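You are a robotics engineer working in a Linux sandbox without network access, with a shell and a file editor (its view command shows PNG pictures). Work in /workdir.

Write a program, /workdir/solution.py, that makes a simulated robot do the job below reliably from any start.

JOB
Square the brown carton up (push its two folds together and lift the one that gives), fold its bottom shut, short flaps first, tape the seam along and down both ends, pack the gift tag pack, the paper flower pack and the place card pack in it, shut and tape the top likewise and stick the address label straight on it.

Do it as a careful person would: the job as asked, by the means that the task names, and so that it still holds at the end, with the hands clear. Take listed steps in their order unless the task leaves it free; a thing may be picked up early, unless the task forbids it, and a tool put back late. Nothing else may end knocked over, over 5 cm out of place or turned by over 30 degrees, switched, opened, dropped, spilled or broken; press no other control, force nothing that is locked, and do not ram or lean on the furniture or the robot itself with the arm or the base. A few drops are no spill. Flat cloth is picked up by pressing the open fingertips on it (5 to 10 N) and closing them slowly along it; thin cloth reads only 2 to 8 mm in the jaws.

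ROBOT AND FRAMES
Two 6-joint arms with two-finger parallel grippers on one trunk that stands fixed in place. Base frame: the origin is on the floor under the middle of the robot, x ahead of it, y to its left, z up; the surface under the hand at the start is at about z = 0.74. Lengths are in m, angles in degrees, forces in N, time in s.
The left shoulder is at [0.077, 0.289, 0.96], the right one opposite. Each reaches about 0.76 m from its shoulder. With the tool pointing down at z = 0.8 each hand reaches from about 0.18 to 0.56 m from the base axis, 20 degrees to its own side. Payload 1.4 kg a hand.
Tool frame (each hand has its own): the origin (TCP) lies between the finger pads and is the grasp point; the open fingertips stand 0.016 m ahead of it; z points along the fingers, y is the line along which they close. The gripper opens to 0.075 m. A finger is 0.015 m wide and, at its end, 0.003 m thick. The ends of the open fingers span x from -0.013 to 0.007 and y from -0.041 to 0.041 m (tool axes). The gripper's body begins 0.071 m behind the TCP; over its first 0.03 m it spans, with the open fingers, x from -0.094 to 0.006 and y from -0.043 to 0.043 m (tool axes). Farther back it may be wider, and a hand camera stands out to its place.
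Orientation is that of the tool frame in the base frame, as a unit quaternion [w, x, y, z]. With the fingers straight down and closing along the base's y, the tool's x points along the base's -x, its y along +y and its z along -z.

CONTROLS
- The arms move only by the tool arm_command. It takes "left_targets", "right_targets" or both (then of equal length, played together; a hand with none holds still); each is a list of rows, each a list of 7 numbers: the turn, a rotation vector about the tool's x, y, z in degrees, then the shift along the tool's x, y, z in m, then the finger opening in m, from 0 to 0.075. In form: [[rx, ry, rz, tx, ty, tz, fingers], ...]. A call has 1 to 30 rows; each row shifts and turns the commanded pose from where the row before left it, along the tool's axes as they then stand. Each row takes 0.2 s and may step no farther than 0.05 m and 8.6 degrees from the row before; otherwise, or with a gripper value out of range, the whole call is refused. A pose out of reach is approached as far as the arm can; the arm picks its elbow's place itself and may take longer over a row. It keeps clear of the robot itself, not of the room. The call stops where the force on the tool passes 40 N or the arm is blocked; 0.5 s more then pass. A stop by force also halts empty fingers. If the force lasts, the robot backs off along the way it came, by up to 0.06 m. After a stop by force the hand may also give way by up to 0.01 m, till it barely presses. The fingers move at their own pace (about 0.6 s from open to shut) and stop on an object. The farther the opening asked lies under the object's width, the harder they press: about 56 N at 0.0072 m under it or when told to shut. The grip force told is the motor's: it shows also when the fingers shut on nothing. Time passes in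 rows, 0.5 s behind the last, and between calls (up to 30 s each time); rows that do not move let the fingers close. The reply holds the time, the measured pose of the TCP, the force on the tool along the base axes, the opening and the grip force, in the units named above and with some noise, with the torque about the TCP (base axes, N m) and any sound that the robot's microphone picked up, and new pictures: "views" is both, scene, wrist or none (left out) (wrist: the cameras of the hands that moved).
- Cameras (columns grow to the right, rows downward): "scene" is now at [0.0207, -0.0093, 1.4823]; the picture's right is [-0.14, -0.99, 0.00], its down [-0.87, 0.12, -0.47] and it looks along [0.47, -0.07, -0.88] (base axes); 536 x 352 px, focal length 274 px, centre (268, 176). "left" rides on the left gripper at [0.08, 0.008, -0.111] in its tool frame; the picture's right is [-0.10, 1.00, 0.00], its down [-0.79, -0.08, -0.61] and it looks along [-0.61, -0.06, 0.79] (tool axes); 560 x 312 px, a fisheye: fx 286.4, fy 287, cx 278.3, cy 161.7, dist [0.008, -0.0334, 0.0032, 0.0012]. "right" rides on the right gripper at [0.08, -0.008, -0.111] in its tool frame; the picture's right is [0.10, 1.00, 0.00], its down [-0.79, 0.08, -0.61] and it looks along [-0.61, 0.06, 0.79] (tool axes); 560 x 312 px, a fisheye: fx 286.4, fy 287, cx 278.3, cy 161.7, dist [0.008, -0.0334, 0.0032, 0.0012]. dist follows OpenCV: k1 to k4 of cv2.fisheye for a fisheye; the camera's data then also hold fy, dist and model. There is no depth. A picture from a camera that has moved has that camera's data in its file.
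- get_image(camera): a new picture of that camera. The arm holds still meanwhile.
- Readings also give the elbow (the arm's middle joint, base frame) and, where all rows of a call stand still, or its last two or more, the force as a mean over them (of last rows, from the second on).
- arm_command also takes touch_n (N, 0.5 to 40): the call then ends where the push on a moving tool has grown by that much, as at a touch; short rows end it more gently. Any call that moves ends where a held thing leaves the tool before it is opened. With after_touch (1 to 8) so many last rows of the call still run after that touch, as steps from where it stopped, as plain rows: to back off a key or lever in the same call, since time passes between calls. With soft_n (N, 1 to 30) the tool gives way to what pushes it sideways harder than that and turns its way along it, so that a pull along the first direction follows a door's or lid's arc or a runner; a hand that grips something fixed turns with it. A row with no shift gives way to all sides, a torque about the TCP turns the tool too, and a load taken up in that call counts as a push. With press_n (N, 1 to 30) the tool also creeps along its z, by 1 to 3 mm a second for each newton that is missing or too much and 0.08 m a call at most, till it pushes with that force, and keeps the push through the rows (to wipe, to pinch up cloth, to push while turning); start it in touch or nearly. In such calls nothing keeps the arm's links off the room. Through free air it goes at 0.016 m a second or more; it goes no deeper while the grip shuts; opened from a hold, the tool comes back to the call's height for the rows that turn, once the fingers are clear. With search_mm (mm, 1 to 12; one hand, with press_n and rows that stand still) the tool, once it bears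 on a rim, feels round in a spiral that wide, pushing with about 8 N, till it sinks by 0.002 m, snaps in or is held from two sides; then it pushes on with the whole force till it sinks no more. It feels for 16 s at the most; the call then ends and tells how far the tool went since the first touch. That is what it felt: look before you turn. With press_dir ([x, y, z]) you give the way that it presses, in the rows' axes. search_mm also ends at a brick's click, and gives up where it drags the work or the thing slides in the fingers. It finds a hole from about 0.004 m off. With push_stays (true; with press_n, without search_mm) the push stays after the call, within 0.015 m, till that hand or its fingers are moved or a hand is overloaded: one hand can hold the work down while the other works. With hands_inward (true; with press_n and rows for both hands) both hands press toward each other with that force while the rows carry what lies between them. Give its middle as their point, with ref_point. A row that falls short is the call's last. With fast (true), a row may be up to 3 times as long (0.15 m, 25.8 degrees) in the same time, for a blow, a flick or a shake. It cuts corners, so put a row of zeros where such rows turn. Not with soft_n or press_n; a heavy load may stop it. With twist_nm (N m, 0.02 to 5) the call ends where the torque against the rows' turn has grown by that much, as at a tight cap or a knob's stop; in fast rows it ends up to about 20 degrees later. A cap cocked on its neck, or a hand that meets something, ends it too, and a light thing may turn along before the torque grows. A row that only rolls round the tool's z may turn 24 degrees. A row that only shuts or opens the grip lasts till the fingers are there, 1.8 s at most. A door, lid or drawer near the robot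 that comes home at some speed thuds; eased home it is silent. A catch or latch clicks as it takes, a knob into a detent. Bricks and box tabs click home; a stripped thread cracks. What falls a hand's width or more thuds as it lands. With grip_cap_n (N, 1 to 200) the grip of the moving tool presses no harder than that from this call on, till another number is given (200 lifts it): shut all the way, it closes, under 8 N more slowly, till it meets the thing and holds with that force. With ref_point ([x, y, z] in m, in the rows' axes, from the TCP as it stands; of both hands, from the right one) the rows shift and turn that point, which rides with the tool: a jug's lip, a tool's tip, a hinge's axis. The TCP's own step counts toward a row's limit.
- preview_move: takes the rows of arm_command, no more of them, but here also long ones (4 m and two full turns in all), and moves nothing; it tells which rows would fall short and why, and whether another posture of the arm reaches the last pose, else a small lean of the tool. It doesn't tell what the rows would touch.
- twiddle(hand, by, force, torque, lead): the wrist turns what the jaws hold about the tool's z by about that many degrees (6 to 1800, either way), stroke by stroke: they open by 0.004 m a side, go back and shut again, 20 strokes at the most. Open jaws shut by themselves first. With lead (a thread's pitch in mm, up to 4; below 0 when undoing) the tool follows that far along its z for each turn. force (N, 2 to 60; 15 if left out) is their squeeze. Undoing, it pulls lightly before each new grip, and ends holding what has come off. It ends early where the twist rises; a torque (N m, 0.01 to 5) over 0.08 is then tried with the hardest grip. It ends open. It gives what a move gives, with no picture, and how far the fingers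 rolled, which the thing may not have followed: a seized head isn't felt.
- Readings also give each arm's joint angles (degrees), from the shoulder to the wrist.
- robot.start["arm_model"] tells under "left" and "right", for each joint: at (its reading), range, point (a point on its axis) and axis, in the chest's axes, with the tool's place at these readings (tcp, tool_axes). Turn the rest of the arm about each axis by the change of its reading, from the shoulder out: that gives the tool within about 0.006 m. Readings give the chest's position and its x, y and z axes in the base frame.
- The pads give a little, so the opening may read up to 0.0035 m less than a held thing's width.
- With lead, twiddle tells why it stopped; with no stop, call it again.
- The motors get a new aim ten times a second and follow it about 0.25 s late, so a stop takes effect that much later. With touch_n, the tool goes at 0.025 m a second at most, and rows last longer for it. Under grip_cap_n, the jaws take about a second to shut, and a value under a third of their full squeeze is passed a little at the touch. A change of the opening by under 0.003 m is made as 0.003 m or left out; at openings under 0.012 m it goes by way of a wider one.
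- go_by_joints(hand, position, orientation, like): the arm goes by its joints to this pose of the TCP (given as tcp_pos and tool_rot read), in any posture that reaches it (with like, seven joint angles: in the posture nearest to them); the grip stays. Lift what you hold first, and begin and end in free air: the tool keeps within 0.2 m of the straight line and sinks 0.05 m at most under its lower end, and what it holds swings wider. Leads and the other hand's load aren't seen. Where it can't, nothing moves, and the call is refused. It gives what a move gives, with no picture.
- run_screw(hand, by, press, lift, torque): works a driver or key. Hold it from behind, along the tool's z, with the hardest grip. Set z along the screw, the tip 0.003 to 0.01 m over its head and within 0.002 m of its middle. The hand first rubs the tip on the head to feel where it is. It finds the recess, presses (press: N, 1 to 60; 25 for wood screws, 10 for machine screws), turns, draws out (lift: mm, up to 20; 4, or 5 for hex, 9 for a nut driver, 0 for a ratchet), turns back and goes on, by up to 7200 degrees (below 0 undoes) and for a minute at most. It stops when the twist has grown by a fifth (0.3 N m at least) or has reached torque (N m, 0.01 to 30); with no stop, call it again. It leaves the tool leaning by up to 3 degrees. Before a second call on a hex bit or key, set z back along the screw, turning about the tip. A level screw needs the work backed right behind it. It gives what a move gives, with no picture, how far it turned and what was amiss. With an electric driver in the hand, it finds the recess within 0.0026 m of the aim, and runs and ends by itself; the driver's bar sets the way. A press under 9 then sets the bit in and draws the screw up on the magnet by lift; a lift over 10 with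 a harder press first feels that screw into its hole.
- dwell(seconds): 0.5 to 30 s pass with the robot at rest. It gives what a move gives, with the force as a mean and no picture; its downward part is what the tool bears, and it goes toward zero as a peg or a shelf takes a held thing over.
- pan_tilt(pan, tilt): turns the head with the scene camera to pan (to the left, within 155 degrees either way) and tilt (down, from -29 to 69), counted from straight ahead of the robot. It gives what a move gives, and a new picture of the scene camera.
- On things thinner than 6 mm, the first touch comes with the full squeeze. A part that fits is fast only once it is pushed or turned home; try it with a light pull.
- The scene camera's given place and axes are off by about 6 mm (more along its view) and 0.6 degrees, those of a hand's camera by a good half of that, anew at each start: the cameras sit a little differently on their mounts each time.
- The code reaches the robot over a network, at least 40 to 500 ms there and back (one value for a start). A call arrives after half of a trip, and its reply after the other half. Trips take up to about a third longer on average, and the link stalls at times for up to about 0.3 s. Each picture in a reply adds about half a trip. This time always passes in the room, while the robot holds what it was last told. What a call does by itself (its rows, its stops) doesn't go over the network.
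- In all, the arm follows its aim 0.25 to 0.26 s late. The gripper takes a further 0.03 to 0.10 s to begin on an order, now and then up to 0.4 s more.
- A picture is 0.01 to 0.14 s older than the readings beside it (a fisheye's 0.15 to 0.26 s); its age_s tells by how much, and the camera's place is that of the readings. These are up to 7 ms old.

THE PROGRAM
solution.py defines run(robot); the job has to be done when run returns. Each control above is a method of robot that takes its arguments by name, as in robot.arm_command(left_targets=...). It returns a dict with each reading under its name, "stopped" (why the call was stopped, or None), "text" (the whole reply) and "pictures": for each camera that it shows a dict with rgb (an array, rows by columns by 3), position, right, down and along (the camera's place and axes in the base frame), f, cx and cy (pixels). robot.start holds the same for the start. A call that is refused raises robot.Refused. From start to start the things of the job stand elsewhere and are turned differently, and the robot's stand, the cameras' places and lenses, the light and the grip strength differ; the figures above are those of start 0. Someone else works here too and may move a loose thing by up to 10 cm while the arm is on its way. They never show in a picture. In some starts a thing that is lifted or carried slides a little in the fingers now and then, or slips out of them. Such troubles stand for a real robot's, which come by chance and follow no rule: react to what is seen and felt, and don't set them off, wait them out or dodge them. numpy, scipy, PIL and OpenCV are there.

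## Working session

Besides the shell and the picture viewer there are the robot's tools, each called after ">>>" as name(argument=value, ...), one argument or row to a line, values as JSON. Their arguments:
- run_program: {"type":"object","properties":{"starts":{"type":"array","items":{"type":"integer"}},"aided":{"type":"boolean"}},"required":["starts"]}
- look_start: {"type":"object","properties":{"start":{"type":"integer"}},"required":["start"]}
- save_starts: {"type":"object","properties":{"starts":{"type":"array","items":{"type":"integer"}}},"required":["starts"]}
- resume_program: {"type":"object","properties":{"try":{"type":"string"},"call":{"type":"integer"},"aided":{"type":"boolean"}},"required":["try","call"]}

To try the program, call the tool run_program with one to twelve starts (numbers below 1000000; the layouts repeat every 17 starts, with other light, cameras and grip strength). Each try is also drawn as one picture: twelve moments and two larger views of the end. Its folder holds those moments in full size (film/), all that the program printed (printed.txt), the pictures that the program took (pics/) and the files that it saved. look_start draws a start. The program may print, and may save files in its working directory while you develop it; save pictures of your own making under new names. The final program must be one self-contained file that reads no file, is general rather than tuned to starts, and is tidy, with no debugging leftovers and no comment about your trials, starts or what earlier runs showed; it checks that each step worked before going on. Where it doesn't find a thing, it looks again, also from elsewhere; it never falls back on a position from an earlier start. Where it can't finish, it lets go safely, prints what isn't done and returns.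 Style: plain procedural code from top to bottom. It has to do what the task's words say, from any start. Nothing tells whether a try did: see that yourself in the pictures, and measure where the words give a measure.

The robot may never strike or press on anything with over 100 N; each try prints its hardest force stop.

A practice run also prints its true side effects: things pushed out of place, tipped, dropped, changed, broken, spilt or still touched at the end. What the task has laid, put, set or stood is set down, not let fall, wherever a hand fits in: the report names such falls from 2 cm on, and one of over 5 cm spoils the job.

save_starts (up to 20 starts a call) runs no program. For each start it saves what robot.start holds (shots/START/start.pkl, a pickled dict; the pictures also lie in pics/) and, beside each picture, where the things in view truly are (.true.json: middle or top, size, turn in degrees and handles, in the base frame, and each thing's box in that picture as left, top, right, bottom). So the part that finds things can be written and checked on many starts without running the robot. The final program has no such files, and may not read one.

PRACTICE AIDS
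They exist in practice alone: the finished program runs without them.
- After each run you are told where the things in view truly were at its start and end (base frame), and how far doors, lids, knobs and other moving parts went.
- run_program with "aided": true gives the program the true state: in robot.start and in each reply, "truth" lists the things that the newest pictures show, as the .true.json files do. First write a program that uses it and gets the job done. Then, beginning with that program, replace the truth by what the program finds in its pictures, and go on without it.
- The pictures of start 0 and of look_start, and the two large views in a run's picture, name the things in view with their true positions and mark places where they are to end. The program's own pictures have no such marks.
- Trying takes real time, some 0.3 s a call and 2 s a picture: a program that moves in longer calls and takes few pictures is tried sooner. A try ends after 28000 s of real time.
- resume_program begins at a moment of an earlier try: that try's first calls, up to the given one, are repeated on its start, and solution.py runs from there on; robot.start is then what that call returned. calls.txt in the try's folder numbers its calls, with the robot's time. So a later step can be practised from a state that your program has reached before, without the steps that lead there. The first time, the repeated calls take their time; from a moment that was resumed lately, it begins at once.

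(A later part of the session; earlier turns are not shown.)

>>> run_program(
  starts=[200,201,202,203,204,205,206,207,208,209,210,211],
)

```text
start 200: the program ran to its end; ended at 935 s after 495 calls; force stops 1, the hardest at 40 N; side effects: none; picture: runs/103_start200/film.png
truly, at the start (base frame, m): brown carton middle [0.512, -0.057, 0.742], turned -77.0 degrees; gift tag pack middle [0.389, 0.114, 0.752], turned -101.0 degrees; brown carton inside top [0.473, -0.066, 0.818], turned -77.0 degrees; paper flower pack middle [0.394, 0.259, 0.757], turned 97.0 degrees; place card pack middle [0.504, 0.213, 0.755], turned 158.0 degrees; address label middle [0.648, 0.209, 0.815], turned -107.0 degrees; brown carton left bottom flap middle [0.426, -0.041, 0.748], turned to 0.0 degrees (shut 90.0, open 0.0); brown carton front bottom flap middle [0.43, -0.076, 0.742], turned to 0.0 degrees (shut 90.0, open 0.0); brown carton left wall middle [0.504, -0.023, 0.748], turned to 2.0 degrees (shut 90.0, open 0.0); brown carton back bottom flap middle [0.464, -0.222, 0.751], turned to 0.0 degrees (shut 90.0, open 0.0); brown carton back wall middle [0.546, -0.203, 0.751], turned to 178.0 degrees (shut 90.0, open 0.0); brown carton left top flap middle [0.582, -0.005, 0.748], turned to 0.0 degrees (shut 90.0, open 0.0); brown carton front top flap middle [0.594, -0.039, 0.742], turned to 0.0 degrees (shut 90.0, open 0.0)
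truly, at the end (base frame, m): brown carton middle [0.495, -0.168, 0.787], turned -91.0 degrees; brown carton inside top [0.418, -0.166, 0.748], turned -91.0 degrees; address label middle [0.39, -0.174, 0.835], turned 179.0 degrees; brown carton right wall middle [0.416, -0.281, 0.787], turned to 87.4 degrees (shut 90.0, open 0.0); brown carton right top flap middle [0.415, -0.243, 0.829], turned to 90.4 degrees (shut 90.0, open 0.0)
truly, parts that move: brown carton left bottom flap turns from 90 (shut) to 0 (open) degrees: 0 at the start, -0.1 to 153.9 on the way, 89.8 at the end; brown carton front bottom flap turns from 90 (shut) to 0 (open) degrees: 0 at the start, -25 to 90.4 on the way, 90.2 at the end; brown carton left wall turns from 90 (shut) to 0 (open) degrees: 2 at the start, 2 to 135 on the way, 87.4 at the end; brown carton back bottom flap turns from 90 (shut) to 0 (open) degrees: 0 at the start, -28.7 to 90.3 on the way, 90.1 at the end; brown carton back wall turns from 90 (shut) to 0 (open) degrees: 178 at the start, 45 to 178 on the way, 92.6 at the end; brown carton left top flap turns from 90 (shut) to 0 (open) degrees: 0 at the start, -45.6 to 151.3 on the way, 90.1 at the end; brown carton front top flap turns from 90 (shut) to 0 (open) degrees: 0 at the start, -19.3 to 90.4 on the way, 90.2 at the end; brown carton back top flap turns from 90 (shut) to 0 (open) degrees: 0 at the start, -27.8 to 90.3 on the way, 90.2 at the end
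Trouble in sticking the label on: stopped in row 1 (left hand): the force on the tool passed its limit at 40 N (the readings are from after the stop); the commanded pose is now the measured one
The job is done.

start 201: the program ran to its end; ended at 1153 s after 551 calls; force stops 0; side effects: none; picture: runs/103_start201/film.png
truly, at the start (base frame, m): brown carton middle [0.453, -0.186, 0.742], turned -78.0 degrees; gift tag pack middle [0.315, -0.049, 0.752], turned -176.0 degrees; brown carton inside top [0.414, -0.195, 0.818], turned -78.0 degrees; paper flower pack middle [0.328, 0.126, 0.757], turned -53.0 degrees; place card pack middle [0.436, 0.097, 0.755], turned -104.0 degrees; address label middle [0.532, 0.058, 0.815], turned -79.0 degrees; brown carton left bottom flap middle [0.367, -0.169, 0.748], turned to 0.0 degrees (shut 90.0, open 0.0); brown carton front bottom flap middle [0.371, -0.204, 0.742], turned to 0.0 degrees (shut 90.0, open 0.0); brown carton left wall middle [0.446, -0.152, 0.748], turned to 2.0 degrees (shut 90.0, open 0.0); brown carton back bottom flap middle [0.402, -0.35, 0.751], turned to 0.0 degrees (shut 90.0, open 0.0); brown carton back wall middle [0.484, -0.333, 0.751], turned to 178.0 degrees (shut 90.0, open 0.0); brown carton left top flap middle [0.524, -0.135, 0.748], turned to 0.0 degrees (shut 90.0, open 0.0); brown carton front top flap middle [0.535, -0.169, 0.742], turned to 0.0 degrees (shut 90.0, open 0.0); label feeder middle [0.564, 0.064, 0.777], turned -79.0 degrees; brown carton back top flap middle [0.566, -0.316, 0.751], turned to 0.0 degrees (shut 90.0, open 0.0); blue tape gun middle [0.447, -0.57, 0.769], turned 0.0 degrees
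truly, at the end (base frame, m): brown carton middle [0.509, -0.166, 0.787], turned -88.0 degrees; address label middle [0.401, -0.176, 0.835], turned -178.0 degrees; blue tape gun middle [0.443, -0.568, 0.769], turned 0.0 degrees; brown carton right wall middle [0.435, -0.283, 0.787], turned to 87.7 degrees (shut 90.0, open 0.0); brown carton right top flap middle [0.433, -0.245, 0.829], turned to 90.0 degrees (shut 90.0, open 0.0)
truly, parts that move: brown carton left bottom flap turns from 90 (shut) to 0 (open) degrees: 0 at the start, 0 to 151.9 on the way, 89.8 at the end; brown carton front bottom flap turns from 90 (shut) to 0 (open) degrees: 0 at the start, -22.9 to 90.4 on the way, 90.2 at the end; brown carton left wall turns from 90 (shut) to 0 (open) degrees: 2 at the start, 2 to 135 on the way, 87.7 at the end; brown carton back bottom flap turns from 90 (shut) to 0 (open) degrees: 0 at the start, -30.5 to 90.4 on the way, 90 at the end; brown carton back wall turns from 90 (shut) to 0 (open) degrees: 178 at the start, 45 to 178 on the way, 92.3 at the end; brown carton left top flap turns from 90 (shut) to 0 (open) degrees: 0 at the start, -45.6 to 149.7 on the way, 90 at the end; brown carton front top flap turns from 90 (shut) to 0 (open) degrees: 0 at the start, -24 to 90.3 on the way, 90.2 at the end; brown carton back top flap turns from 90 (shut) to 0 (open) degrees: 0 at the start, -30.9 to 90.3 on the way, 90.3 at the end
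Trouble in taping the other half of the bottom: stopped in row 20 (right hand): the held thing left the tool; the commanded pose is now the measured one
The job is done.

start 202: the program ran to its end; ended at 1339 s after 587 calls; force stops 0; side effects: none; picture: runs/103_start202/film.png
truly, at the start (base frame, m): brown carton middle [0.317, -0.05, 0.742], turned -90.0 degrees; gift tag pack middle [0.215, 0.121, 0.752], turned 43.0 degrees; brown carton inside top [0.277, -0.05, 0.818], turned -90.0 degrees; paper flower pack middle [0.201, 0.261, 0.757], turned -1.0 degrees; place card pack middle [0.339, 0.147, 0.755], turned 9.0 degrees; address label middle [0.444, 0.2, 0.815], turned -90.0 degrees; brown carton left bottom flap middle [0.237, -0.015, 0.748], turned to 0.0 degrees (shut 90.0, open 0.0); brown carton left wall middle [0.317, -0.015, 0.748], turned to 2.0 degrees (shut 90.0, open 0.0); brown carton front bottom flap middle [0.233, -0.05, 0.742], turned to 0.0 degrees (shut 90.0, open 0.0); brown carton left top flap middle [0.397, -0.015, 0.748], turned to 0.0 degrees (shut 90.0, open 0.0); brown carton front top flap middle [0.401, -0.05, 0.742], turned to 0.0 degrees (shut 90.0, open 0.0); brown carton back bottom flap middle [0.233, -0.2, 0.751], turned to 0.0 degrees (shut 90.0, open 0.0); brown carton back wall middle [0.317, -0.2, 0.751], turned to 178.0 degrees (shut 90.0, open 0.0); brown carton back top flap middle [0.401, -0.2, 0.751], turned to 0.0 degrees (shut 90.0, open 0.0); label feeder middle [0.477, 0.2, 0.777], turned -90.0 degrees; blue tape gun middle [0.357, -0.415, 0.769], turned 0.0 degrees
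truly, at the end (base frame, m): brown carton middle [0.497, -0.164, 0.787], turned -89.0 degrees; brown carton inside top [0.42, -0.165, 0.748], turned -89.0 degrees; address label middle [0.387, -0.172, 0.835], turned -180.0 degrees; blue tape gun middle [0.353, -0.41, 0.769], turned 0.0 degrees; brown carton right wall middle [0.421, -0.28, 0.787], turned to 87.4 degrees (shut 90.0, open 0.0); brown carton right top flap middle [0.419, -0.242, 0.829], turned to 90.4 degrees (shut 90.0, open 0.0)
truly, parts that move: brown carton left bottom flap turns from 90 (shut) to 0 (open) degrees: 0 at the start, 0 to 152.6 on the way, 89.7 at the end; brown carton left wall turns from 90 (shut) to 0 (open) degrees: 2 at the start, 2 to 135 on the way, 87.4 at the end; brown carton front bottom flap turns from 90 (shut) to 0 (open) degrees: 0 at the start, -23.3 to 90.4 on the way, 90.2 at the end; brown carton left top flap turns from 90 (shut) to 0 (open) degrees: 0 at the start, -44.7 to 148.8 on the way, 89.9 at the end; brown carton front top flap turns from 90 (shut) to 0 (open) degrees: 0 at the start, -23.8 to 90.3 on the way, 90.2 at the end; brown carton back bottom flap turns from 90 (shut) to 0 (open) degrees: 0 at the start, -33.8 to 90.4 on the way, 90 at the end; brown carton back wall turns from 90 (shut) to 0 (open) degrees: 178 at the start, 45 to 178 on the way, 92.6 at the end; brown carton back top flap turns from 90 (shut) to 0 (open) degrees: 0 at the start, -31.3 to 90.3 on the way, 90.2 at the end
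Trouble in packing the gift tag pack: stopped in row 7 (right hand): the held thing left the tool; the commanded pose is now the measured one
Trouble in taping one half of the top: stopped in row 6 (right hand): the held thing left the tool; the commanded pose is now the measured one
The job is done.

start 203: the program ran to its end; ended at 1131 s after 543 calls; force stops 0; side effects: none; picture: runs/103_start203/film.png
truly, at the start (base frame, m): brown carton middle [0.419, -0.159, 0.742], turned -101.0 degrees; gift tag pack middle [0.339, 0.075, 0.752], turned -80.0 degrees; brown carton inside top [0.38, -0.151, 0.818], turned -101.0 degrees; paper flower pack middle [0.324, 0.237, 0.757], turned -119.0 degrees; place card pack middle [0.435, 0.138, 0.755], turned -91.0 degrees; address label middle [0.515, 0.15, 0.815], turned -78.0 degrees; brown carton left bottom flap middle [0.347, -0.109, 0.748], turned to 0.0 degrees (shut 90.0, open 0.0); brown carton front bottom flap middle [0.337, -0.143, 0.742], turned to 0.0 degrees (shut 90.0, open 0.0); brown carton left wall middle [0.426, -0.124, 0.748], turned to 2.0 degrees (shut 90.0, open 0.0); brown carton back bottom flap middle [0.309, -0.29, 0.751], turned to 0.0 degrees (shut 90.0, open 0.0); brown carton back wall middle [0.391, -0.306, 0.751], turned to 178.0 degrees (shut 90.0, open 0.0); brown carton right bottom flap middle [0.306, -0.325, 0.744], turned to -0.0 degrees (shut 90.0, open 0.0); brown carton left top flap middle [0.504, -0.139, 0.748], turned to 0.0 degrees (shut 90.0, open 0.0); brown carton front top flap middle [0.502, -0.174, 0.742], turned to 0.0 degrees (shut 90.0, open 0.0); brown carton back top flap middle [0.473, -0.322, 0.751], turned to 0.0 degrees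 (shut 90.0, open 0.0); label feeder middle [0.547, 0.157, 0.777], turned -78.0 degrees
truly, at the end (base frame, m): brown carton middle [0.507, -0.165, 0.787], turned -87.0 degrees; brown carton inside top [0.43, -0.17, 0.748], turned -87.0 degrees; address label middle [0.401, -0.175, 0.836], turned -179.0 degrees; brown carton right wall middle [0.437, -0.282, 0.787], turned to 89.4 degrees (shut 90.0, open 0.0); brown carton right top flap middle [0.434, -0.244, 0.828], turned to 91.4 degrees (shut 90.0, open 0.0)
truly, parts that move: brown carton left bottom flap turns from 90 (shut) to 0 (open) degrees: 0 at the start, 0 to 152.3 on the way, 89.7 at the end; brown carton front bottom flap turns from 90 (shut) to 0 (open) degrees: 0 at the start, -22.5 to 90.4 on the way, 90 at the end; brown carton left wall turns from 90 (shut) to 0 (open) degrees: 2 at the start, 2 to 135 on the way, 89.4 at the end; brown carton back bottom flap turns from 90 (shut) to 0 (open) degrees: 0 at the start, -27.9 to 90.4 on the way, 90.1 at the end; brown carton back wall turns from 90 (shut) to 0 (open) degrees: 178 at the start, 45 to 178 on the way, 90.6 at the end; brown carton right bottom flap turns from 90 (shut) to 0 (open) degrees: -0 at the start, -0 to 149.8 on the way, 89.7 at the end; brown carton left top flap turns from 90 (shut) to 0 (open) degrees: 0 at the start, -47.8 to 152.7 on the way, 91.3 at the end; brown carton front top flap turns from 90 (shut) to 0 (open) degrees: 0 at the start, -21 to 90.4 on the way, 90.3 at the end
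Trouble in laying the tape gun ready: stopped in row 2 (right hand): the held thing left the tool; the commanded pose is now the measured one
Trouble in taping one half of the top: stopped in row 9 (right hand): the held thing left the tool; the commanded pose is now the measured one
The job is done.

start 204: the program ran to its end; ended at 887 s after 455 calls; force stops 0; side effects: none; picture: runs/103_start204/film.png
truly, at the start (base frame, m): brown carton middle [0.417, -0.15, 0.742], turned -90.0 degrees; gift tag pack middle [0.37, 0.026, 0.752], turned 28.0 degrees; brown carton inside top [0.377, -0.15, 0.818], turned -90.0 degrees; paper flower pack middle [0.328, 0.137, 0.757], turned -158.0 degrees; place card pack middle [0.443, 0.137, 0.755], turned -147.0 degrees; address label middle [0.544, 0.1, 0.815], turned -90.0 degrees; brown carton left bottom flap middle [0.337, -0.115, 0.748], turned to 0.0 degrees (shut 90.0, open 0.0); brown carton front bottom flap middle [0.333, -0.15, 0.742], turned to 0.0 degrees (shut 90.0, open 0.0); brown carton left wall middle [0.417, -0.115, 0.748], turned to 2.0 degrees (shut 90.0, open 0.0); brown carton back bottom flap middle [0.333, -0.3, 0.751], turned to 0.0 degrees (shut 90.0, open 0.0); brown carton back wall middle [0.417, -0.3, 0.751], turned to 178.0 degrees (shut 90.0, open 0.0); brown carton left top flap middle [0.497, -0.115, 0.748], turned to 0.0 degrees (shut 90.0, open 0.0); brown carton front top flap middle [0.501, -0.15, 0.742], turned to 0.0 degrees (shut 90.0, open 0.0); label feeder middle [0.577, 0.1, 0.777], turned -90.0 degrees; brown carton back top flap middle [0.501, -0.3, 0.751], turned to 0.0 degrees (shut 90.0, open 0.0)
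truly, at the end (base frame, m): brown carton middle [0.499, -0.169, 0.787], turned -87.0 degrees; brown carton inside top [0.423, -0.173, 0.748], turned -87.0 degrees; address label middle [0.4, -0.182, 0.835], turned -178.0 degrees; blue tape gun middle [0.455, -0.52, 0.769], turned 0.0 degrees; brown carton right wall middle [0.429, -0.287, 0.787], turned to 88.3 degrees (shut 90.0, open 0.0); brown carton right top flap middle [0.426, -0.249, 0.829], turned to 90.9 degrees (shut 90.0, open 0.0)
truly, parts that move: brown carton left bottom flap turns from 90 (shut) to 0 (open) degrees: 0 at the start, 0 to 152.6 on the way, 89.9 at the end; brown carton front bottom flap turns from 90 (shut) to 0 (open) degrees: 0 at the start, -24.1 to 90.4 on the way, 90.2 at the end; brown carton left wall turns from 90 (shut) to 0 (open) degrees: 2 at the start, 2 to 135 on the way, 88.3 at the end; brown carton back bottom flap turns from 90 (shut) to 0 (open) degrees: 0 at the start, -29.9 to 90.4 on the way, 90.1 at the end; brown carton back wall turns from 90 (shut) to 0 (open) degrees: 178 at the start, 45 to 178 on the way, 91.7 at the end; brown carton left top flap turns from 90 (shut) to 0 (open) degrees: 0 at the start, -47.4 to 152.4 on the way, 91 at the end; brown carton front top flap turns from 90 (shut) to 0 (open) degrees: 0 at the start, -23.2 to 90.4 on the way, 90.3 at the end; brown carton back top flap turns from 90 (shut) to 0 (open) degrees: 0 at the start, -28.7 to 90.4 on the way, 90.3 at the end
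The job is done.

start 205: the program ran to its end; ended at 929 s after 467 calls; force stops 0; side effects: none; picture: runs/103_start205/film.png
truly, at the start (base frame, m): brown carton middle [0.417, -0.05, 0.742], turned -90.0 degrees; gift tag pack middle [0.326, 0.119, 0.752], turned 93.0 degrees; brown carton inside top [0.377, -0.05, 0.818], turned -90.0 degrees; paper flower pack middle [0.307, 0.288, 0.757], turned 103.0 degrees; place card pack middle [0.431, 0.183, 0.755], turned -134.0 degrees; address label middle [0.544, 0.2, 0.815], turned -90.0 degrees; brown carton left bottom flap middle [0.337, -0.015, 0.748], turned to 0.0 degrees (shut 90.0, open 0.0); brown carton front bottom flap middle [0.333, -0.05, 0.742], turned to 0.0 degrees (shut 90.0, open 0.0); brown carton back bottom flap middle [0.333, -0.2, 0.751], turned to 0.0 degrees (shut 90.0, open 0.0); brown carton left wall middle [0.417, -0.015, 0.748], turned to 2.0 degrees (shut 90.0, open 0.0); label feeder middle [0.577, 0.2, 0.777], turned -90.0 degrees; brown carton back wall middle [0.417, -0.2, 0.751], turned to 178.0 degrees (shut 90.0, open 0.0); brown carton left top flap middle [0.497, -0.015, 0.748], turned to 0.0 degrees (shut 90.0, open 0.0); brown carton front top flap middle [0.501, -0.05, 0.742], turned to 0.0 degrees (shut 90.0, open 0.0); brown carton back top flap middle [0.501, -0.2, 0.751], turned to 0.0 degrees (shut 90.0, open 0.0)
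truly, at the end (base frame, m): brown carton middle [0.502, -0.159, 0.787], turned -85.0 degrees; brown carton inside top [0.425, -0.166, 0.748], turned -85.0 degrees; address label middle [0.392, -0.17, 0.835], turned -175.0 degrees; blue tape gun middle [0.459, -0.412, 0.769], turned 0.0 degrees; brown carton right wall middle [0.435, -0.278, 0.787], turned to 89.3 degrees (shut 90.0, open 0.0); brown carton right top flap middle [0.432, -0.24, 0.829], turned to 90.6 degrees (shut 90.0, open 0.0)
truly, parts that move: brown carton left bottom flap turns from 90 (shut) to 0 (open) degrees: 0 at the start, 0 to 152.4 on the way, 89.8 at the end; brown carton front bottom flap turns from 90 (shut) to 0 (open) degrees: 0 at the start, -22.9 to 90.4 on the way, 90.3 at the end; brown carton back bottom flap turns from 90 (shut) to 0 (open) degrees: 0 at the start, -34 to 90.4 on the way, 90 at the end; brown carton left wall turns from 90 (shut) to 0 (open) degrees: 2 at the start, 2 to 135 on the way, 89.3 at the end; brown carton back wall turns from 90 (shut) to 0 (open) degrees: 178 at the start, 45 to 178 on the way, 90.7 at the end; brown carton left top flap turns from 90 (shut) to 0 (open) degrees: 0 at the start, -42.7 to 148.9 on the way, 90 at the end; brown carton front top flap turns from 90 (shut) to 0 (open) degrees: 0 at the start, -23.1 to 90.3 on the way, 90.2 at the end; brown carton back top flap turns from 90 (shut) to 0 (open) degrees: 0 at the start, -30.2 to 90.4 on the way, 90.3 at the end
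The job is done.

start 206: the program ran to its end; ended at 869 s after 440 calls; force stops 0; side effects: none; picture: runs/103_start206/film.png
truly, at the start (base frame, m): brown carton middle [0.396, -0.131, 0.742], turned -94.0 degrees; gift tag pack middle [0.262, 0.032, 0.752], turned 57.0 degrees; brown carton inside top [0.357, -0.128, 0.818], turned -94.0 degrees; paper flower pack middle [0.288, 0.159, 0.757], turned -113.0 degrees; place card pack middle [0.409, 0.145, 0.755], turned 158.0 degrees; address label middle [0.524, 0.097, 0.815], turned -92.0 degrees; brown carton left bottom flap middle [0.319, -0.09, 0.748], turned to 0.0 degrees (shut 90.0, open 0.0); brown carton front bottom flap middle [0.313, -0.125, 0.742], turned to 0.0 degrees (shut 90.0, open 0.0); brown carton left wall middle [0.399, -0.096, 0.748], turned to 2.0 degrees (shut 90.0, open 0.0); brown carton back bottom flap middle [0.302, -0.275, 0.751], turned to 0.0 degrees (shut 90.0, open 0.0); brown carton back wall middle [0.385, -0.281, 0.751], turned to 178.0 degrees (shut 90.0, open 0.0); brown carton left top flap middle [0.479, -0.102, 0.748], turned to 0.0 degrees (shut 90.0, open 0.0); brown carton front top flap middle [0.48, -0.138, 0.742], turned to 0.0 degrees (shut 90.0, open 0.0); brown carton back top flap middle [0.469, -0.287, 0.751], turned to 0.0 degrees (shut 90.0, open 0.0); label feeder middle [0.557, 0.096, 0.777], turned -92.0 degrees; blue tape gun middle [0.397, -0.48, 0.769], turned 3.0 degrees
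truly, at the end (base frame, m): brown carton middle [0.342, -0.222, 0.787], turned 92.0 degrees; gift tag pack middle [0.304, -0.018, 0.768], turned 27.0 degrees; brown carton inside top [0.419, -0.22, 0.748], turned 92.0 degrees; paper flower pack middle [0.288, 0.159, 0.757], turned -113.0 degrees; place card pack middle [0.409, 0.145, 0.755], turned 158.0 degrees; address label middle [0.524, 0.097, 0.815], turned -92.0 degrees; blue tape gun middle [0.412, -0.542, 0.769], turned 37.0 degrees; brown carton left top flap middle [0.423, -0.342, 0.865], turned to -22.0 degrees (shut 90.0, open 0.0); brown carton front top flap middle [0.336, -0.222, 0.871], turned to -9.0 degrees (shut 90.0, open 0.0); brown carton left wall middle [0.422, -0.328, 0.787], turned to 87.4 degrees (shut 90.0, open 0.0); brown carton left bottom flap middle [0.419, -0.29, 0.746], turned to 89.9 degrees (shut 90.0, open 0.0)
truly, parts that move: brown carton left bottom flap turns from 90 (shut) to 0 (open) degrees: 0 at the start, 0 to 152.9 on the way, 89.9 at the end; brown carton front bottom flap turns from 90 (shut) to 0 (open) degrees: 0 at the start, -27.4 to 90.4 on the way, 90.2 at the end; brown carton left wall turns from 90 (shut) to 0 (open) degrees: 2 at the start, 2 to 135 on the way, 87.4 at the end; brown carton back bottom flap turns from 90 (shut) to 0 (open) degrees: 0 at the start, -30.1 to 90.3 on the way, 90 at the end; brown carton back wall turns from 90 (shut) to 0 (open) degrees: 178 at the start, 45 to 178 on the way, 92.6 at the end; brown carton left top flap turns from 90 (shut) to 0 (open) degrees: 0 at the start, -45.1 to 1.5 on the way, -22 at the end; brown carton front top flap turns from 90 (shut) to 0 (open) degrees: 0 at the start, -22.8 to 2.2 on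 the way, -9 at the end; brown carton back top flap turns from 90 (shut) to 0 (open) degrees: 0 at the start, -28.4 to 15.3 on the way, -12.1 at the end
Trouble in packing the gift tag pack: the gift tag pack cannot be taken
Trouble in packing the gift tag pack: the gift tag pack cannot be taken
Trouble in packing the gift tag pack: the gift tag pack cannot be taken
Trouble in packing the gift tag pack: the gift tag pack cannot be taken
Not done: packing the gift tag pack; packing the paper flower pack; packing the place card pack; looking the packed carton over; folding the top shut; taping one half of the top; turning the carton round for the top; taping the other half of the top; sticking the label on; putting the tape gun back.

start 207: the program ran to its end; ended at 917 s after 449 calls; force stops 0; side effects: none; picture: runs/103_start207/film.png
truly, at the start (base frame, m): brown carton middle [0.323, -0.203, 0.742], turned -59.0 degrees; gift tag pack middle [0.259, 0.058, 0.752], turned -83.0 degrees; brown carton inside top [0.289, -0.223, 0.818], turned -59.0 degrees; paper flower pack middle [0.283, 0.206, 0.757], turned 104.0 degrees; place card pack middle [0.387, 0.127, 0.755], turned -81.0 degrees; address label middle [0.498, 0.131, 0.815], turned -94.0 degrees; brown carton left wall middle [0.305, -0.173, 0.748], turned to 2.0 degrees (shut 90.0, open 0.0); brown carton left top flap middle [0.374, -0.132, 0.748], turned to 0.0 degrees (shut 90.0, open 0.0); brown carton front top flap middle [0.395, -0.16, 0.742], turned to 0.0 degrees (shut 90.0, open 0.0); brown carton left bottom flap middle [0.236, -0.213, 0.748], turned to 0.0 degrees (shut 90.0, open 0.0); brown carton front bottom flap middle [0.251, -0.246, 0.742],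 turned to 0.0 degrees (shut 90.0, open 0.0); brown carton back wall middle [0.399, -0.332, 0.751], turned to 178.0 degrees (shut 90.0, open 0.0); brown carton back top flap middle [0.471, -0.289, 0.751], turned to 0.0 degrees (shut 90.0, open 0.0); brown carton back bottom flap middle [0.327, -0.375, 0.751], turned to 0.0 degrees (shut 90.0, open 0.0); label feeder middle [0.531, 0.129, 0.777], turned -94.0 degrees; carton leaflet middle [0.729, -0.212, 0.873], turned -90.0 degrees
truly, at the end (base frame, m): brown carton middle [0.504, -0.16, 0.787], turned -84.0 degrees; brown carton inside top [0.428, -0.168, 0.748], turned -84.0 degrees; address label middle [0.399, -0.17, 0.835], turned -174.0 degrees; blue tape gun middle [0.489, -0.538, 0.769], turned 10.0 degrees; brown carton right wall middle [0.44, -0.279, 0.787], turned to 89.9 degrees (shut 90.0, open 0.0); brown carton right top flap middle [0.436, -0.241, 0.829], turned to 90.8 degrees (shut 90.0, open 0.0)
truly, parts that move: brown carton left wall turns from 90 (shut) to 0 (open) degrees: 2 at the start, 2 to 135 on the way, 89.9 at the end; brown carton left top flap turns from 90 (shut) to 0 (open) degrees: 0 at the start, -44.5 to 151.7 on the way, 90.7 at the end; brown carton front top flap turns from 90 (shut) to 0 (open) degrees: 0 at the start, -20.1 to 90.4 on the way, 90.3 at the end; brown carton left bottom flap turns from 90 (shut) to 0 (open) degrees: 0 at the start, 0 to 151.5 on the way, 89.8 at the end; brown carton front bottom flap turns from 90 (shut) to 0 (open) degrees: 0 at the start, -22.8 to 90.4 on the way, 90.3 at the end; brown carton back wall turns from 90 (shut) to 0 (open) degrees: 178 at the start, 45 to 178 on the way, 90.1 at the end; brown carton back top flap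 turns from 90 (shut) to 0 (open) degrees: 0 at the start, -33.1 to 90.4 on the way, 90.3 at the end; brown carton back bottom flap turns from 90 (shut) to 0 (open) degrees: 0 at the start, -35.8 to 90.4 on the way, 90.1 at the end
The job is done.

start 208: the program ran to its end; ended at 1015 s after 487 calls; force stops 0; side effects: none; picture: runs/103_start208/film.png
truly, at the start (base frame, m): brown carton middle [0.441, -0.18, 0.742], turned -88.0 degrees; gift tag pack middle [0.337, 0.038, 0.752], turned -52.0 degrees; brown carton inside top [0.401, -0.181, 0.818], turned -88.0 degrees; paper flower pack middle [0.337, 0.193, 0.757], turned 14.0 degrees; place card pack middle [0.457, 0.089, 0.755], turned -79.0 degrees; address label middle [0.563, 0.113, 0.815], turned -97.0 degrees; brown carton left bottom flap middle [0.36, -0.148, 0.748], turned to 0.0 degrees (shut 90.0, open 0.0); brown carton front bottom flap middle [0.357, -0.183, 0.742], turned to 0.0 degrees (shut 90.0, open 0.0); brown carton left wall middle [0.44, -0.145, 0.748], turned to 2.0 degrees (shut 90.0, open 0.0); brown carton back bottom flap middle [0.362, -0.333, 0.751], turned to 0.0 degrees (shut 90.0, open 0.0); brown carton left top flap middle [0.52, -0.142, 0.748], turned to 0.0 degrees (shut 90.0, open 0.0); brown carton front top flap middle [0.525, -0.177, 0.742], turned to 0.0 degrees (shut 90.0, open 0.0); brown carton back wall middle [0.446, -0.33, 0.751], turned to 178.0 degrees (shut 90.0, open 0.0); brown carton back top flap middle [0.53, -0.327, 0.751], turned to 0.0 degrees (shut 90.0, open 0.0); label feeder middle [0.596, 0.109, 0.777], turned -97.0 degrees; blue tape gun middle [0.491, -0.518, 0.769], turned -2.0 degrees
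truly, at the end (base frame, m): brown carton middle [0.508, -0.163, 0.787], turned -87.0 degrees; brown carton inside top [0.432, -0.168, 0.748], turned -87.0 degrees; address label middle [0.404, -0.17, 0.835], turned -177.0 degrees; blue tape gun middle [0.49, -0.518, 0.769], turned 0.0 degrees; brown carton right wall middle [0.438, -0.281, 0.787], turned to 88.8 degrees (shut 90.0, open 0.0); brown carton right top flap middle [0.435, -0.243, 0.829], turned to 90.7 degrees (shut 90.0, open 0.0)
truly, parts that move: brown carton left bottom flap turns from 90 (shut) to 0 (open) degrees: 0 at the start, -0.1 to 152.4 on the way, 89.7 at the end; brown carton front bottom flap turns from 90 (shut) to 0 (open) degrees: 0 at the start, -22.8 to 90.4 on the way, 90.2 at the end; brown carton left wall turns from 90 (shut) to 0 (open) degrees: 2 at the start, 2 to 135 on the way, 88.8 at the end; brown carton back bottom flap turns from 90 (shut) to 0 (open) degrees: 0 at the start, -30 to 90.4 on the way, 90.1 at the end; brown carton left top flap turns from 90 (shut) to 0 (open) degrees: 0 at the start, -47.4 to 152.3 on the way, 90.9 at the end; brown carton front top flap turns from 90 (shut) to 0 (open) degrees: 0 at the start, -19.1 to 90.4 on the way, 90.3 at the end; brown carton back wall turns from 90 (shut) to 0 (open) degrees: 178 at the start, 45 to 178 on the way, 91.2 at the end; brown carton back top flap turns from 90 (shut) to 0 (open) degrees: 0 at the start, -28.1 to 90.4 on the way, 90.3 at the end
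Trouble in taping one half of the top: stopped in row 2 (right hand): the held thing left the tool; the commanded pose is now the measured one
The job is done.

start 209: the program ran to its end; ended at 891 s after 458 calls; force stops 0; side effects: none; picture: runs/103_start209/film.png
truly, at the start (base frame, m): brown carton middle [0.456, -0.123, 0.742], turned -90.0 degrees; gift tag pack middle [0.342, 0.095, 0.752], turned 160.0 degrees; brown carton inside top [0.417, -0.123, 0.818], turned -90.0 degrees; paper flower pack middle [0.344, 0.216, 0.757], turned -131.0 degrees; place card pack middle [0.457, 0.116, 0.755], turned 68.0 degrees; address label middle [0.575, 0.132, 0.815], turned -57.0 degrees; brown carton front bottom flap middle [0.373, -0.124, 0.742], turned to 0.0 degrees (shut 90.0, open 0.0); brown carton left bottom flap middle [0.376, -0.088, 0.748], turned to 0.0 degrees (shut 90.0, open 0.0); brown carton back bottom flap middle [0.373, -0.273, 0.751], turned to 0.0 degrees (shut 90.0, open 0.0); brown carton left wall middle [0.456, -0.088, 0.748], turned to 2.0 degrees (shut 90.0, open 0.0); brown carton back wall middle [0.457, -0.273, 0.751], turned to 178.0 degrees (shut 90.0, open 0.0); brown carton left top flap middle [0.536, -0.088, 0.748], turned to 0.0 degrees (shut 90.0, open 0.0); brown carton front top flap middle [0.54, -0.123, 0.742], turned to 0.0 degrees (shut 90.0, open 0.0); brown carton back top flap middle [0.54, -0.273, 0.751], turned to 0.0 degrees (shut 90.0, open 0.0)
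truly, at the end (base frame, m): brown carton middle [0.508, -0.159, 0.787], turned -83.0 degrees; brown carton inside top [0.432, -0.168, 0.748], turned -83.0 degrees; address label middle [0.404, -0.177, 0.836], turned -174.0 degrees; blue tape gun middle [0.437, -0.542, 0.769], turned -2.0 degrees; brown carton right wall middle [0.445, -0.279, 0.787], turned to 89.9 degrees (shut 90.0, open 0.0); brown carton right top flap middle [0.44, -0.242, 0.829], turned to 90.8 degrees (shut 90.0, open 0.0)
truly, parts that move: brown carton front bottom flap turns from 90 (shut) to 0 (open) degrees: 0 at the start, -22 to 90.4 on the way, 90.3 at the end; brown carton left bottom flap turns from 90 (shut) to 0 (open) degrees: 0 at the start, 0 to 151.2 on the way, 89.8 at the end; brown carton back bottom flap turns from 90 (shut) to 0 (open) degrees: 0 at the start, -29.4 to 90.4 on the way, 90.1 at the end; brown carton left wall turns from 90 (shut) to 0 (open) degrees: 2 at the start, 2 to 135 on the way, 89.9 at the end; brown carton back wall turns from 90 (shut) to 0 (open) degrees: 178 at the start, 45 to 178 on the way, 90.1 at the end; brown carton left top flap turns from 90 (shut) to 0 (open) degrees: 0 at the start, -44.1 to 147.5 on the way, 90 at the end; brown carton front top flap turns from 90 (shut) to 0 (open) degrees: 0 at the start, -23.3 to 90.4 on the way, 90.3 at the end; brown carton back top flap turns from 90 (shut) to 0 (open) degrees: 0 at the start, -29.2 to 90.4 on the way, 90 at the end
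The job is done.

start 210: the program ran to its end; ended at 948 s after 470 calls; force stops 0; side effects: none; picture: runs/103_start210/film.png
truly, at the start (base frame, m): brown carton middle [0.433, -0.206, 0.742], turned -85.0 degrees; gift tag pack middle [0.306, -0.029, 0.752], turned -80.0 degrees; brown carton inside top [0.394, -0.209, 0.818], turned -85.0 degrees; paper flower pack middle [0.355, 0.135, 0.757], turned 76.0 degrees; place card pack middle [0.464, 0.098, 0.755], turned 61.0 degrees; address label middle [0.577, 0.051, 0.815], turned -83.0 degrees; brown carton left bottom flap middle [0.35, -0.178, 0.748], turned to 0.0 degrees (shut 90.0, open 0.0); brown carton front bottom flap middle [0.35, -0.214, 0.742], turned to 0.0 degrees (shut 90.0, open 0.0); brown carton left wall middle [0.43, -0.171, 0.748], turned to 2.0 degrees (shut 90.0, open 0.0); brown carton back bottom flap middle [0.364, -0.363, 0.751], turned to 0.0 degrees (shut 90.0, open 0.0); brown carton back wall middle [0.447, -0.355, 0.751], turned to 178.0 degrees (shut 90.0, open 0.0); brown carton left top flap middle [0.51, -0.163, 0.748], turned to 0.0 degrees (shut 90.0, open 0.0); brown carton front top flap middle [0.517, -0.198, 0.742], turned to 0.0 degrees (shut 90.0, open 0.0); brown carton back top flap middle [0.531, -0.347, 0.751], turned to 0.0 degrees (shut 90.0, open 0.0)
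truly, at the end (base frame, m): brown carton middle [0.498, -0.168, 0.787], turned -87.0 degrees; brown carton inside top [0.422, -0.172, 0.748], turned -87.0 degrees; address label middle [0.39, -0.176, 0.835], turned -177.0 degrees; brown carton right wall middle [0.428, -0.284, 0.787], turned to 89.2 degrees (shut 90.0, open 0.0); brown carton right top flap middle [0.425, -0.246, 0.828], turned to 91.1 degrees (shut 90.0, open 0.0); blue tape gun middle [0.498, -0.567, 0.769], turned 6.0 degrees
truly, parts that move: brown carton left bottom flap turns from 90 (shut) to 0 (open) degrees: 0 at the start, -0.1 to 151.4 on the way, 89.7 at the end; brown carton front bottom flap turns from 90 (shut) to 0 (open) degrees: 0 at the start, -23.7 to 90.3 on the way, 90.2 at the end; brown carton left wall turns from 90 (shut) to 0 (open) degrees: 2 at the start, 2 to 135 on the way, 89.2 at the end; brown carton back bottom flap turns from 90 (shut) to 0 (open) degrees: 0 at the start, -28.7 to 90.3 on the way, 90 at the end; brown carton back wall turns from 90 (shut) to 0 (open) degrees: 178 at the start, 45 to 178 on the way, 90.8 at the end; brown carton left top flap turns from 90 (shut) to 0 (open) degrees: 0 at the start, -44 to 149.4 on the way, 90 at the end; brown carton front top flap turns from 90 (shut) to 0 (open) degrees: 0 at the start, -19.7 to 90.4 on the way, 90.3 at the end; brown carton back top flap turns from 90 (shut) to 0 (open) degrees: 0 at the start, -29.6 to 90.4 on the way, 90.2 at the end
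The job is done.

start 211: the program ran to its end; ended at 1169 s after 520 calls; force stops 0; side effects: none; picture: runs/103_start211/film.png
truly, at the start (base frame, m): brown carton middle [0.471, -0.185, 0.742], turned -90.0 degrees; gift tag pack middle [0.335, -0.015, 0.752], turned 26.0 degrees; brown carton inside top [0.432, -0.185, 0.818], turned -90.0 degrees; paper flower pack middle [0.336, 0.154, 0.757], turned -107.0 degrees; place card pack middle [0.436, 0.04, 0.755], turned 97.0 degrees; address label middle [0.563, 0.067, 0.815], turned -79.0 degrees; brown carton left bottom flap middle [0.391, -0.15, 0.748], turned to 0.0 degrees (shut 90.0, open 0.0); brown carton front bottom flap middle [0.388, -0.186, 0.742], turned to 0.0 degrees (shut 90.0, open 0.0); brown carton left wall middle [0.471, -0.15, 0.748], turned to 2.0 degrees (shut 90.0, open 0.0); brown carton back bottom flap middle [0.389, -0.335, 0.751], turned to 0.0 degrees (shut 90.0, open 0.0); brown carton back wall middle [0.473, -0.335, 0.751], turned to 178.0 degrees (shut 90.0, open 0.0); brown carton left top flap middle [0.551, -0.149, 0.748], turned to 0.0 degrees (shut 90.0, open 0.0); brown carton front top flap middle [0.555, -0.184, 0.742], turned to 0.0 degrees (shut 90.0, open 0.0); brown carton back top flap middle [0.557, -0.334, 0.751], turned to 0.0 degrees (shut 90.0, open 0.0); label feeder middle [0.595, 0.073, 0.777], turned -79.0 degrees; carton leaflet middle [0.776, -0.228, 0.873], turned -89.0 degrees
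truly, at the end (base frame, m): brown carton middle [0.502, -0.168, 0.787], turned -89.0 degrees; brown carton inside top [0.426, -0.169, 0.748], turned -89.0 degrees; address label middle [0.391, -0.181, 0.835], turned -179.0 degrees; brown carton right wall middle [0.428, -0.284, 0.787], turned to 87.4 degrees (shut 90.0, open 0.0); brown carton right top flap middle [0.426, -0.246, 0.829], turned to 90.0 degrees (shut 90.0, open 0.0); blue tape gun middle [0.498, -0.571, 0.769], turned 6.0 degrees
truly, parts that move: brown carton left bottom flap turns from 90 (shut) to 0 (open) degrees: 0 at the start, 0 to 152.5 on the way, 89.7 at the end; brown carton front bottom flap turns from 90 (shut) to 0 (open) degrees: 0 at the start, -24.4 to 90.3 on the way, 90.2 at the end; brown carton left wall turns from 90 (shut) to 0 (open) degrees: 2 at the start, 2 to 135 on the way, 87.4 at the end; brown carton back bottom flap turns from 90 (shut) to 0 (open) degrees: 0 at the start, -28.8 to 90.3 on the way, 90 at the end; brown carton back wall turns from 90 (shut) to 0 (open) degrees: 178 at the start, 45 to 178 on the way, 92.6 at the end; brown carton left top flap turns from 90 (shut) to 0 (open) degrees: 0 at the start, -46.6 to 151.2 on the way, 90.3 at the end; brown carton front top flap turns from 90 (shut) to 0 (open) degrees: 0 at the start, -23 to 90.3 on the way, 90.2 at the end; brown carton back top flap turns from 90 (shut) to 0 (open) degrees: 0 at the start, -28 to 90.3 on the way, 90.2 at the end
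Trouble in taping one half of the top: stopped in row 5 (right hand): the held thing left the tool; the commanded pose is now the measured one
The job is done.
```

```bash
cd /workdir; ls runs/103_start206 runs/103_start206/film runs/103_start206/pics | head -150; cat runs/103_start206/printed.txt; cat dev/v.py
```

```text
runs/103_start206:
calls.txt
film
film.png
pics
printed.txt
solution.py

runs/103_start206/film:
00_0s.png
01_63s.png
02_117s.png
03_183s.png
04_283s.png
05_351s.png
06_420s.png
07_465s.png
08_546s.png
09_645s.png
10_788s.png
11_869s.png

runs/103_start206/pics:
000_left.json
000_left.png
000_right.json
000_right.png
000_scene.json
000_scene.png
002_scene.json
002_scene.png
006_left.json
006_left.png
009_left.json
009_left.png
013_left.json
013_left.png
016_left.json
016_left.png
020_left.json
020_left.png
023_left.json
023_left.png
028_right.json
028_right.png
032_right.json
032_right.png
035_right.json
035_right.png
039_right.json
039_right.png
042_right.json
042_right.png
046_right.json
046_right.png
050_scene.json
050_scene.png
054_right.json
054_right.png
065_scene.json
065_scene.png
067_scene.json
067_scene.png
069_scene.json
069_scene.png
076_scene.json
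076_scene.png
078_scene.json
078_scene.png
090_scene.json
090_scene.png
103_scene.json
103_scene.png
104_left.json
104_left.png
105_right.json
105_right.png
108_scene.json
108_scene.png
117_scene.json
117_scene.png
118_left.json
118_left.png
119_right.json
119_right.png
121_scene.json
121_scene.png
125_scene.json
125_scene.png
126_left.json
126_left.png
127_right.json
127_right.png
129_scene.json
129_scene.png
136_scene.json
136_scene.png
137_left.json
137_left.png
138_right.json
138_right.png
140_scene.json
140_scene.png
147_scene.json
147_scene.png
148_left.json
148_left.png
149_right.json
149_right.png
151_scene.json
151_scene.png
155_right.json
155_right.png
180_scene.json
180_scene.png
181_left.json
181_left.png
182_right.json
182_right.png
184_scene.json
184_scene.png
189_scene.json
189_scene.png
190_left.json
190_left.png
191_right.json
191_right.png
193_scene.json
193_scene.png
198_scene.json
198_scene.png
199_left.json
199_left.png
200_right.json
200_right.png
202_scene.json
202_scene.png
207_scene.json
207_scene.png
208_left.json
208_left.png
209_right.json
209_right.png
211_scene.json
211_scene.png
216_scene.json
216_scene.png
217_left.json
217_left.png
218_right.json
Trouble in packing the gift tag pack: the gift tag pack cannot be taken
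Trouble in packing the gift tag pack: the gift tag pack cannot be taken
Trouble in packing the gift tag pack: the gift tag pack cannot be taken
Trouble in packing the gift tag pack: the gift tag pack cannot be taken
Not done: packing the gift tag pack; packing the paper flower pack; packing the place card pack; looking the packed carton over; folding the top shut; taping one half of the top; turning the carton round for the top; taping the other half of the top; sticking the label on; putting the tape gun back.
#!/usr/bin/env python3
"""v.py run cols scale sel... ; run = number or 'last'; sel = index into the sorted pictures (after the start's), a:b range, f<k> film; optional @x0,y0,x1,y1"""
import sys, os, glob
from PIL import Image, ImageDraw
run, cols, sc = sys.argv[1], int(sys.argv[2]), float(sys.argv[3])
d = sorted(glob.glob('/workdir/runs/*'))[-1] if run=='last' else glob.glob("/workdir/runs/%s*"%(run if "_" in run else "%03d_"%int(run)))[0]
allp=[f for f in sorted(glob.glob(d+'/pics/*.png')) if not os.path.basename(f).startswith('000_')]
film=sorted(glob.glob(d+'/film/*.png'))
ims=[]
if os.path.exists('/workdir/pics/a.png'): os.remove('/workdir/pics/a.png')
for s in sys.argv[4:]:
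    crop=None
    if '@' in s:
        s,c=s.split('@'); crop=[int(v) for v in c.split(',')]
    src=allp
    if s[0]=='f': src=film; s=s[1:]
    elif s[0] in 'slr':
        src=[f for f in allp if {'s':'scene','l':'left','r':'right'}[s[0]] in os.path.basename(f)]; s=s[1:]
    elif s[0]=='u':
        src=sorted(f for f in glob.glob(d+'/*.png')+glob.glob(d+'/*.jpg') if not f.endswith('film.png')); s=s[1:]
    fs = src[slice(*[int(v) if v else None for v in s.split(':')])] if ':' in s else [src[int(s)]]
    for f in fs:
        im=Image.open(f).convert('RGB')
        if crop: im=im.crop(crop)
        im=im.resize((int(im.width*sc),int(im.height*sc)),Image.LANCZOS)
        n=os.path.basename(f)[:-4]
        dr=ImageDraw.Draw(im); dr.rectangle([0,0,6*len(n)+4,12],fill=(0,0,0)); dr.text((2,0),n,fill=(255,255,0))
        ims.append(im)
w=max(i.width for i in ims); h=max(i.height for i in ims)
rows=(len(ims)+cols-1)//cols
M=Image.new('RGB',(w*min(cols,len(ims)),h*rows))
for k,im in enumerate(ims): M.paste(im,((k%cols)*w,(k//cols)*h))
M.save('/workdir/pics/a.png'); print(d,len(allp),M.size)
```

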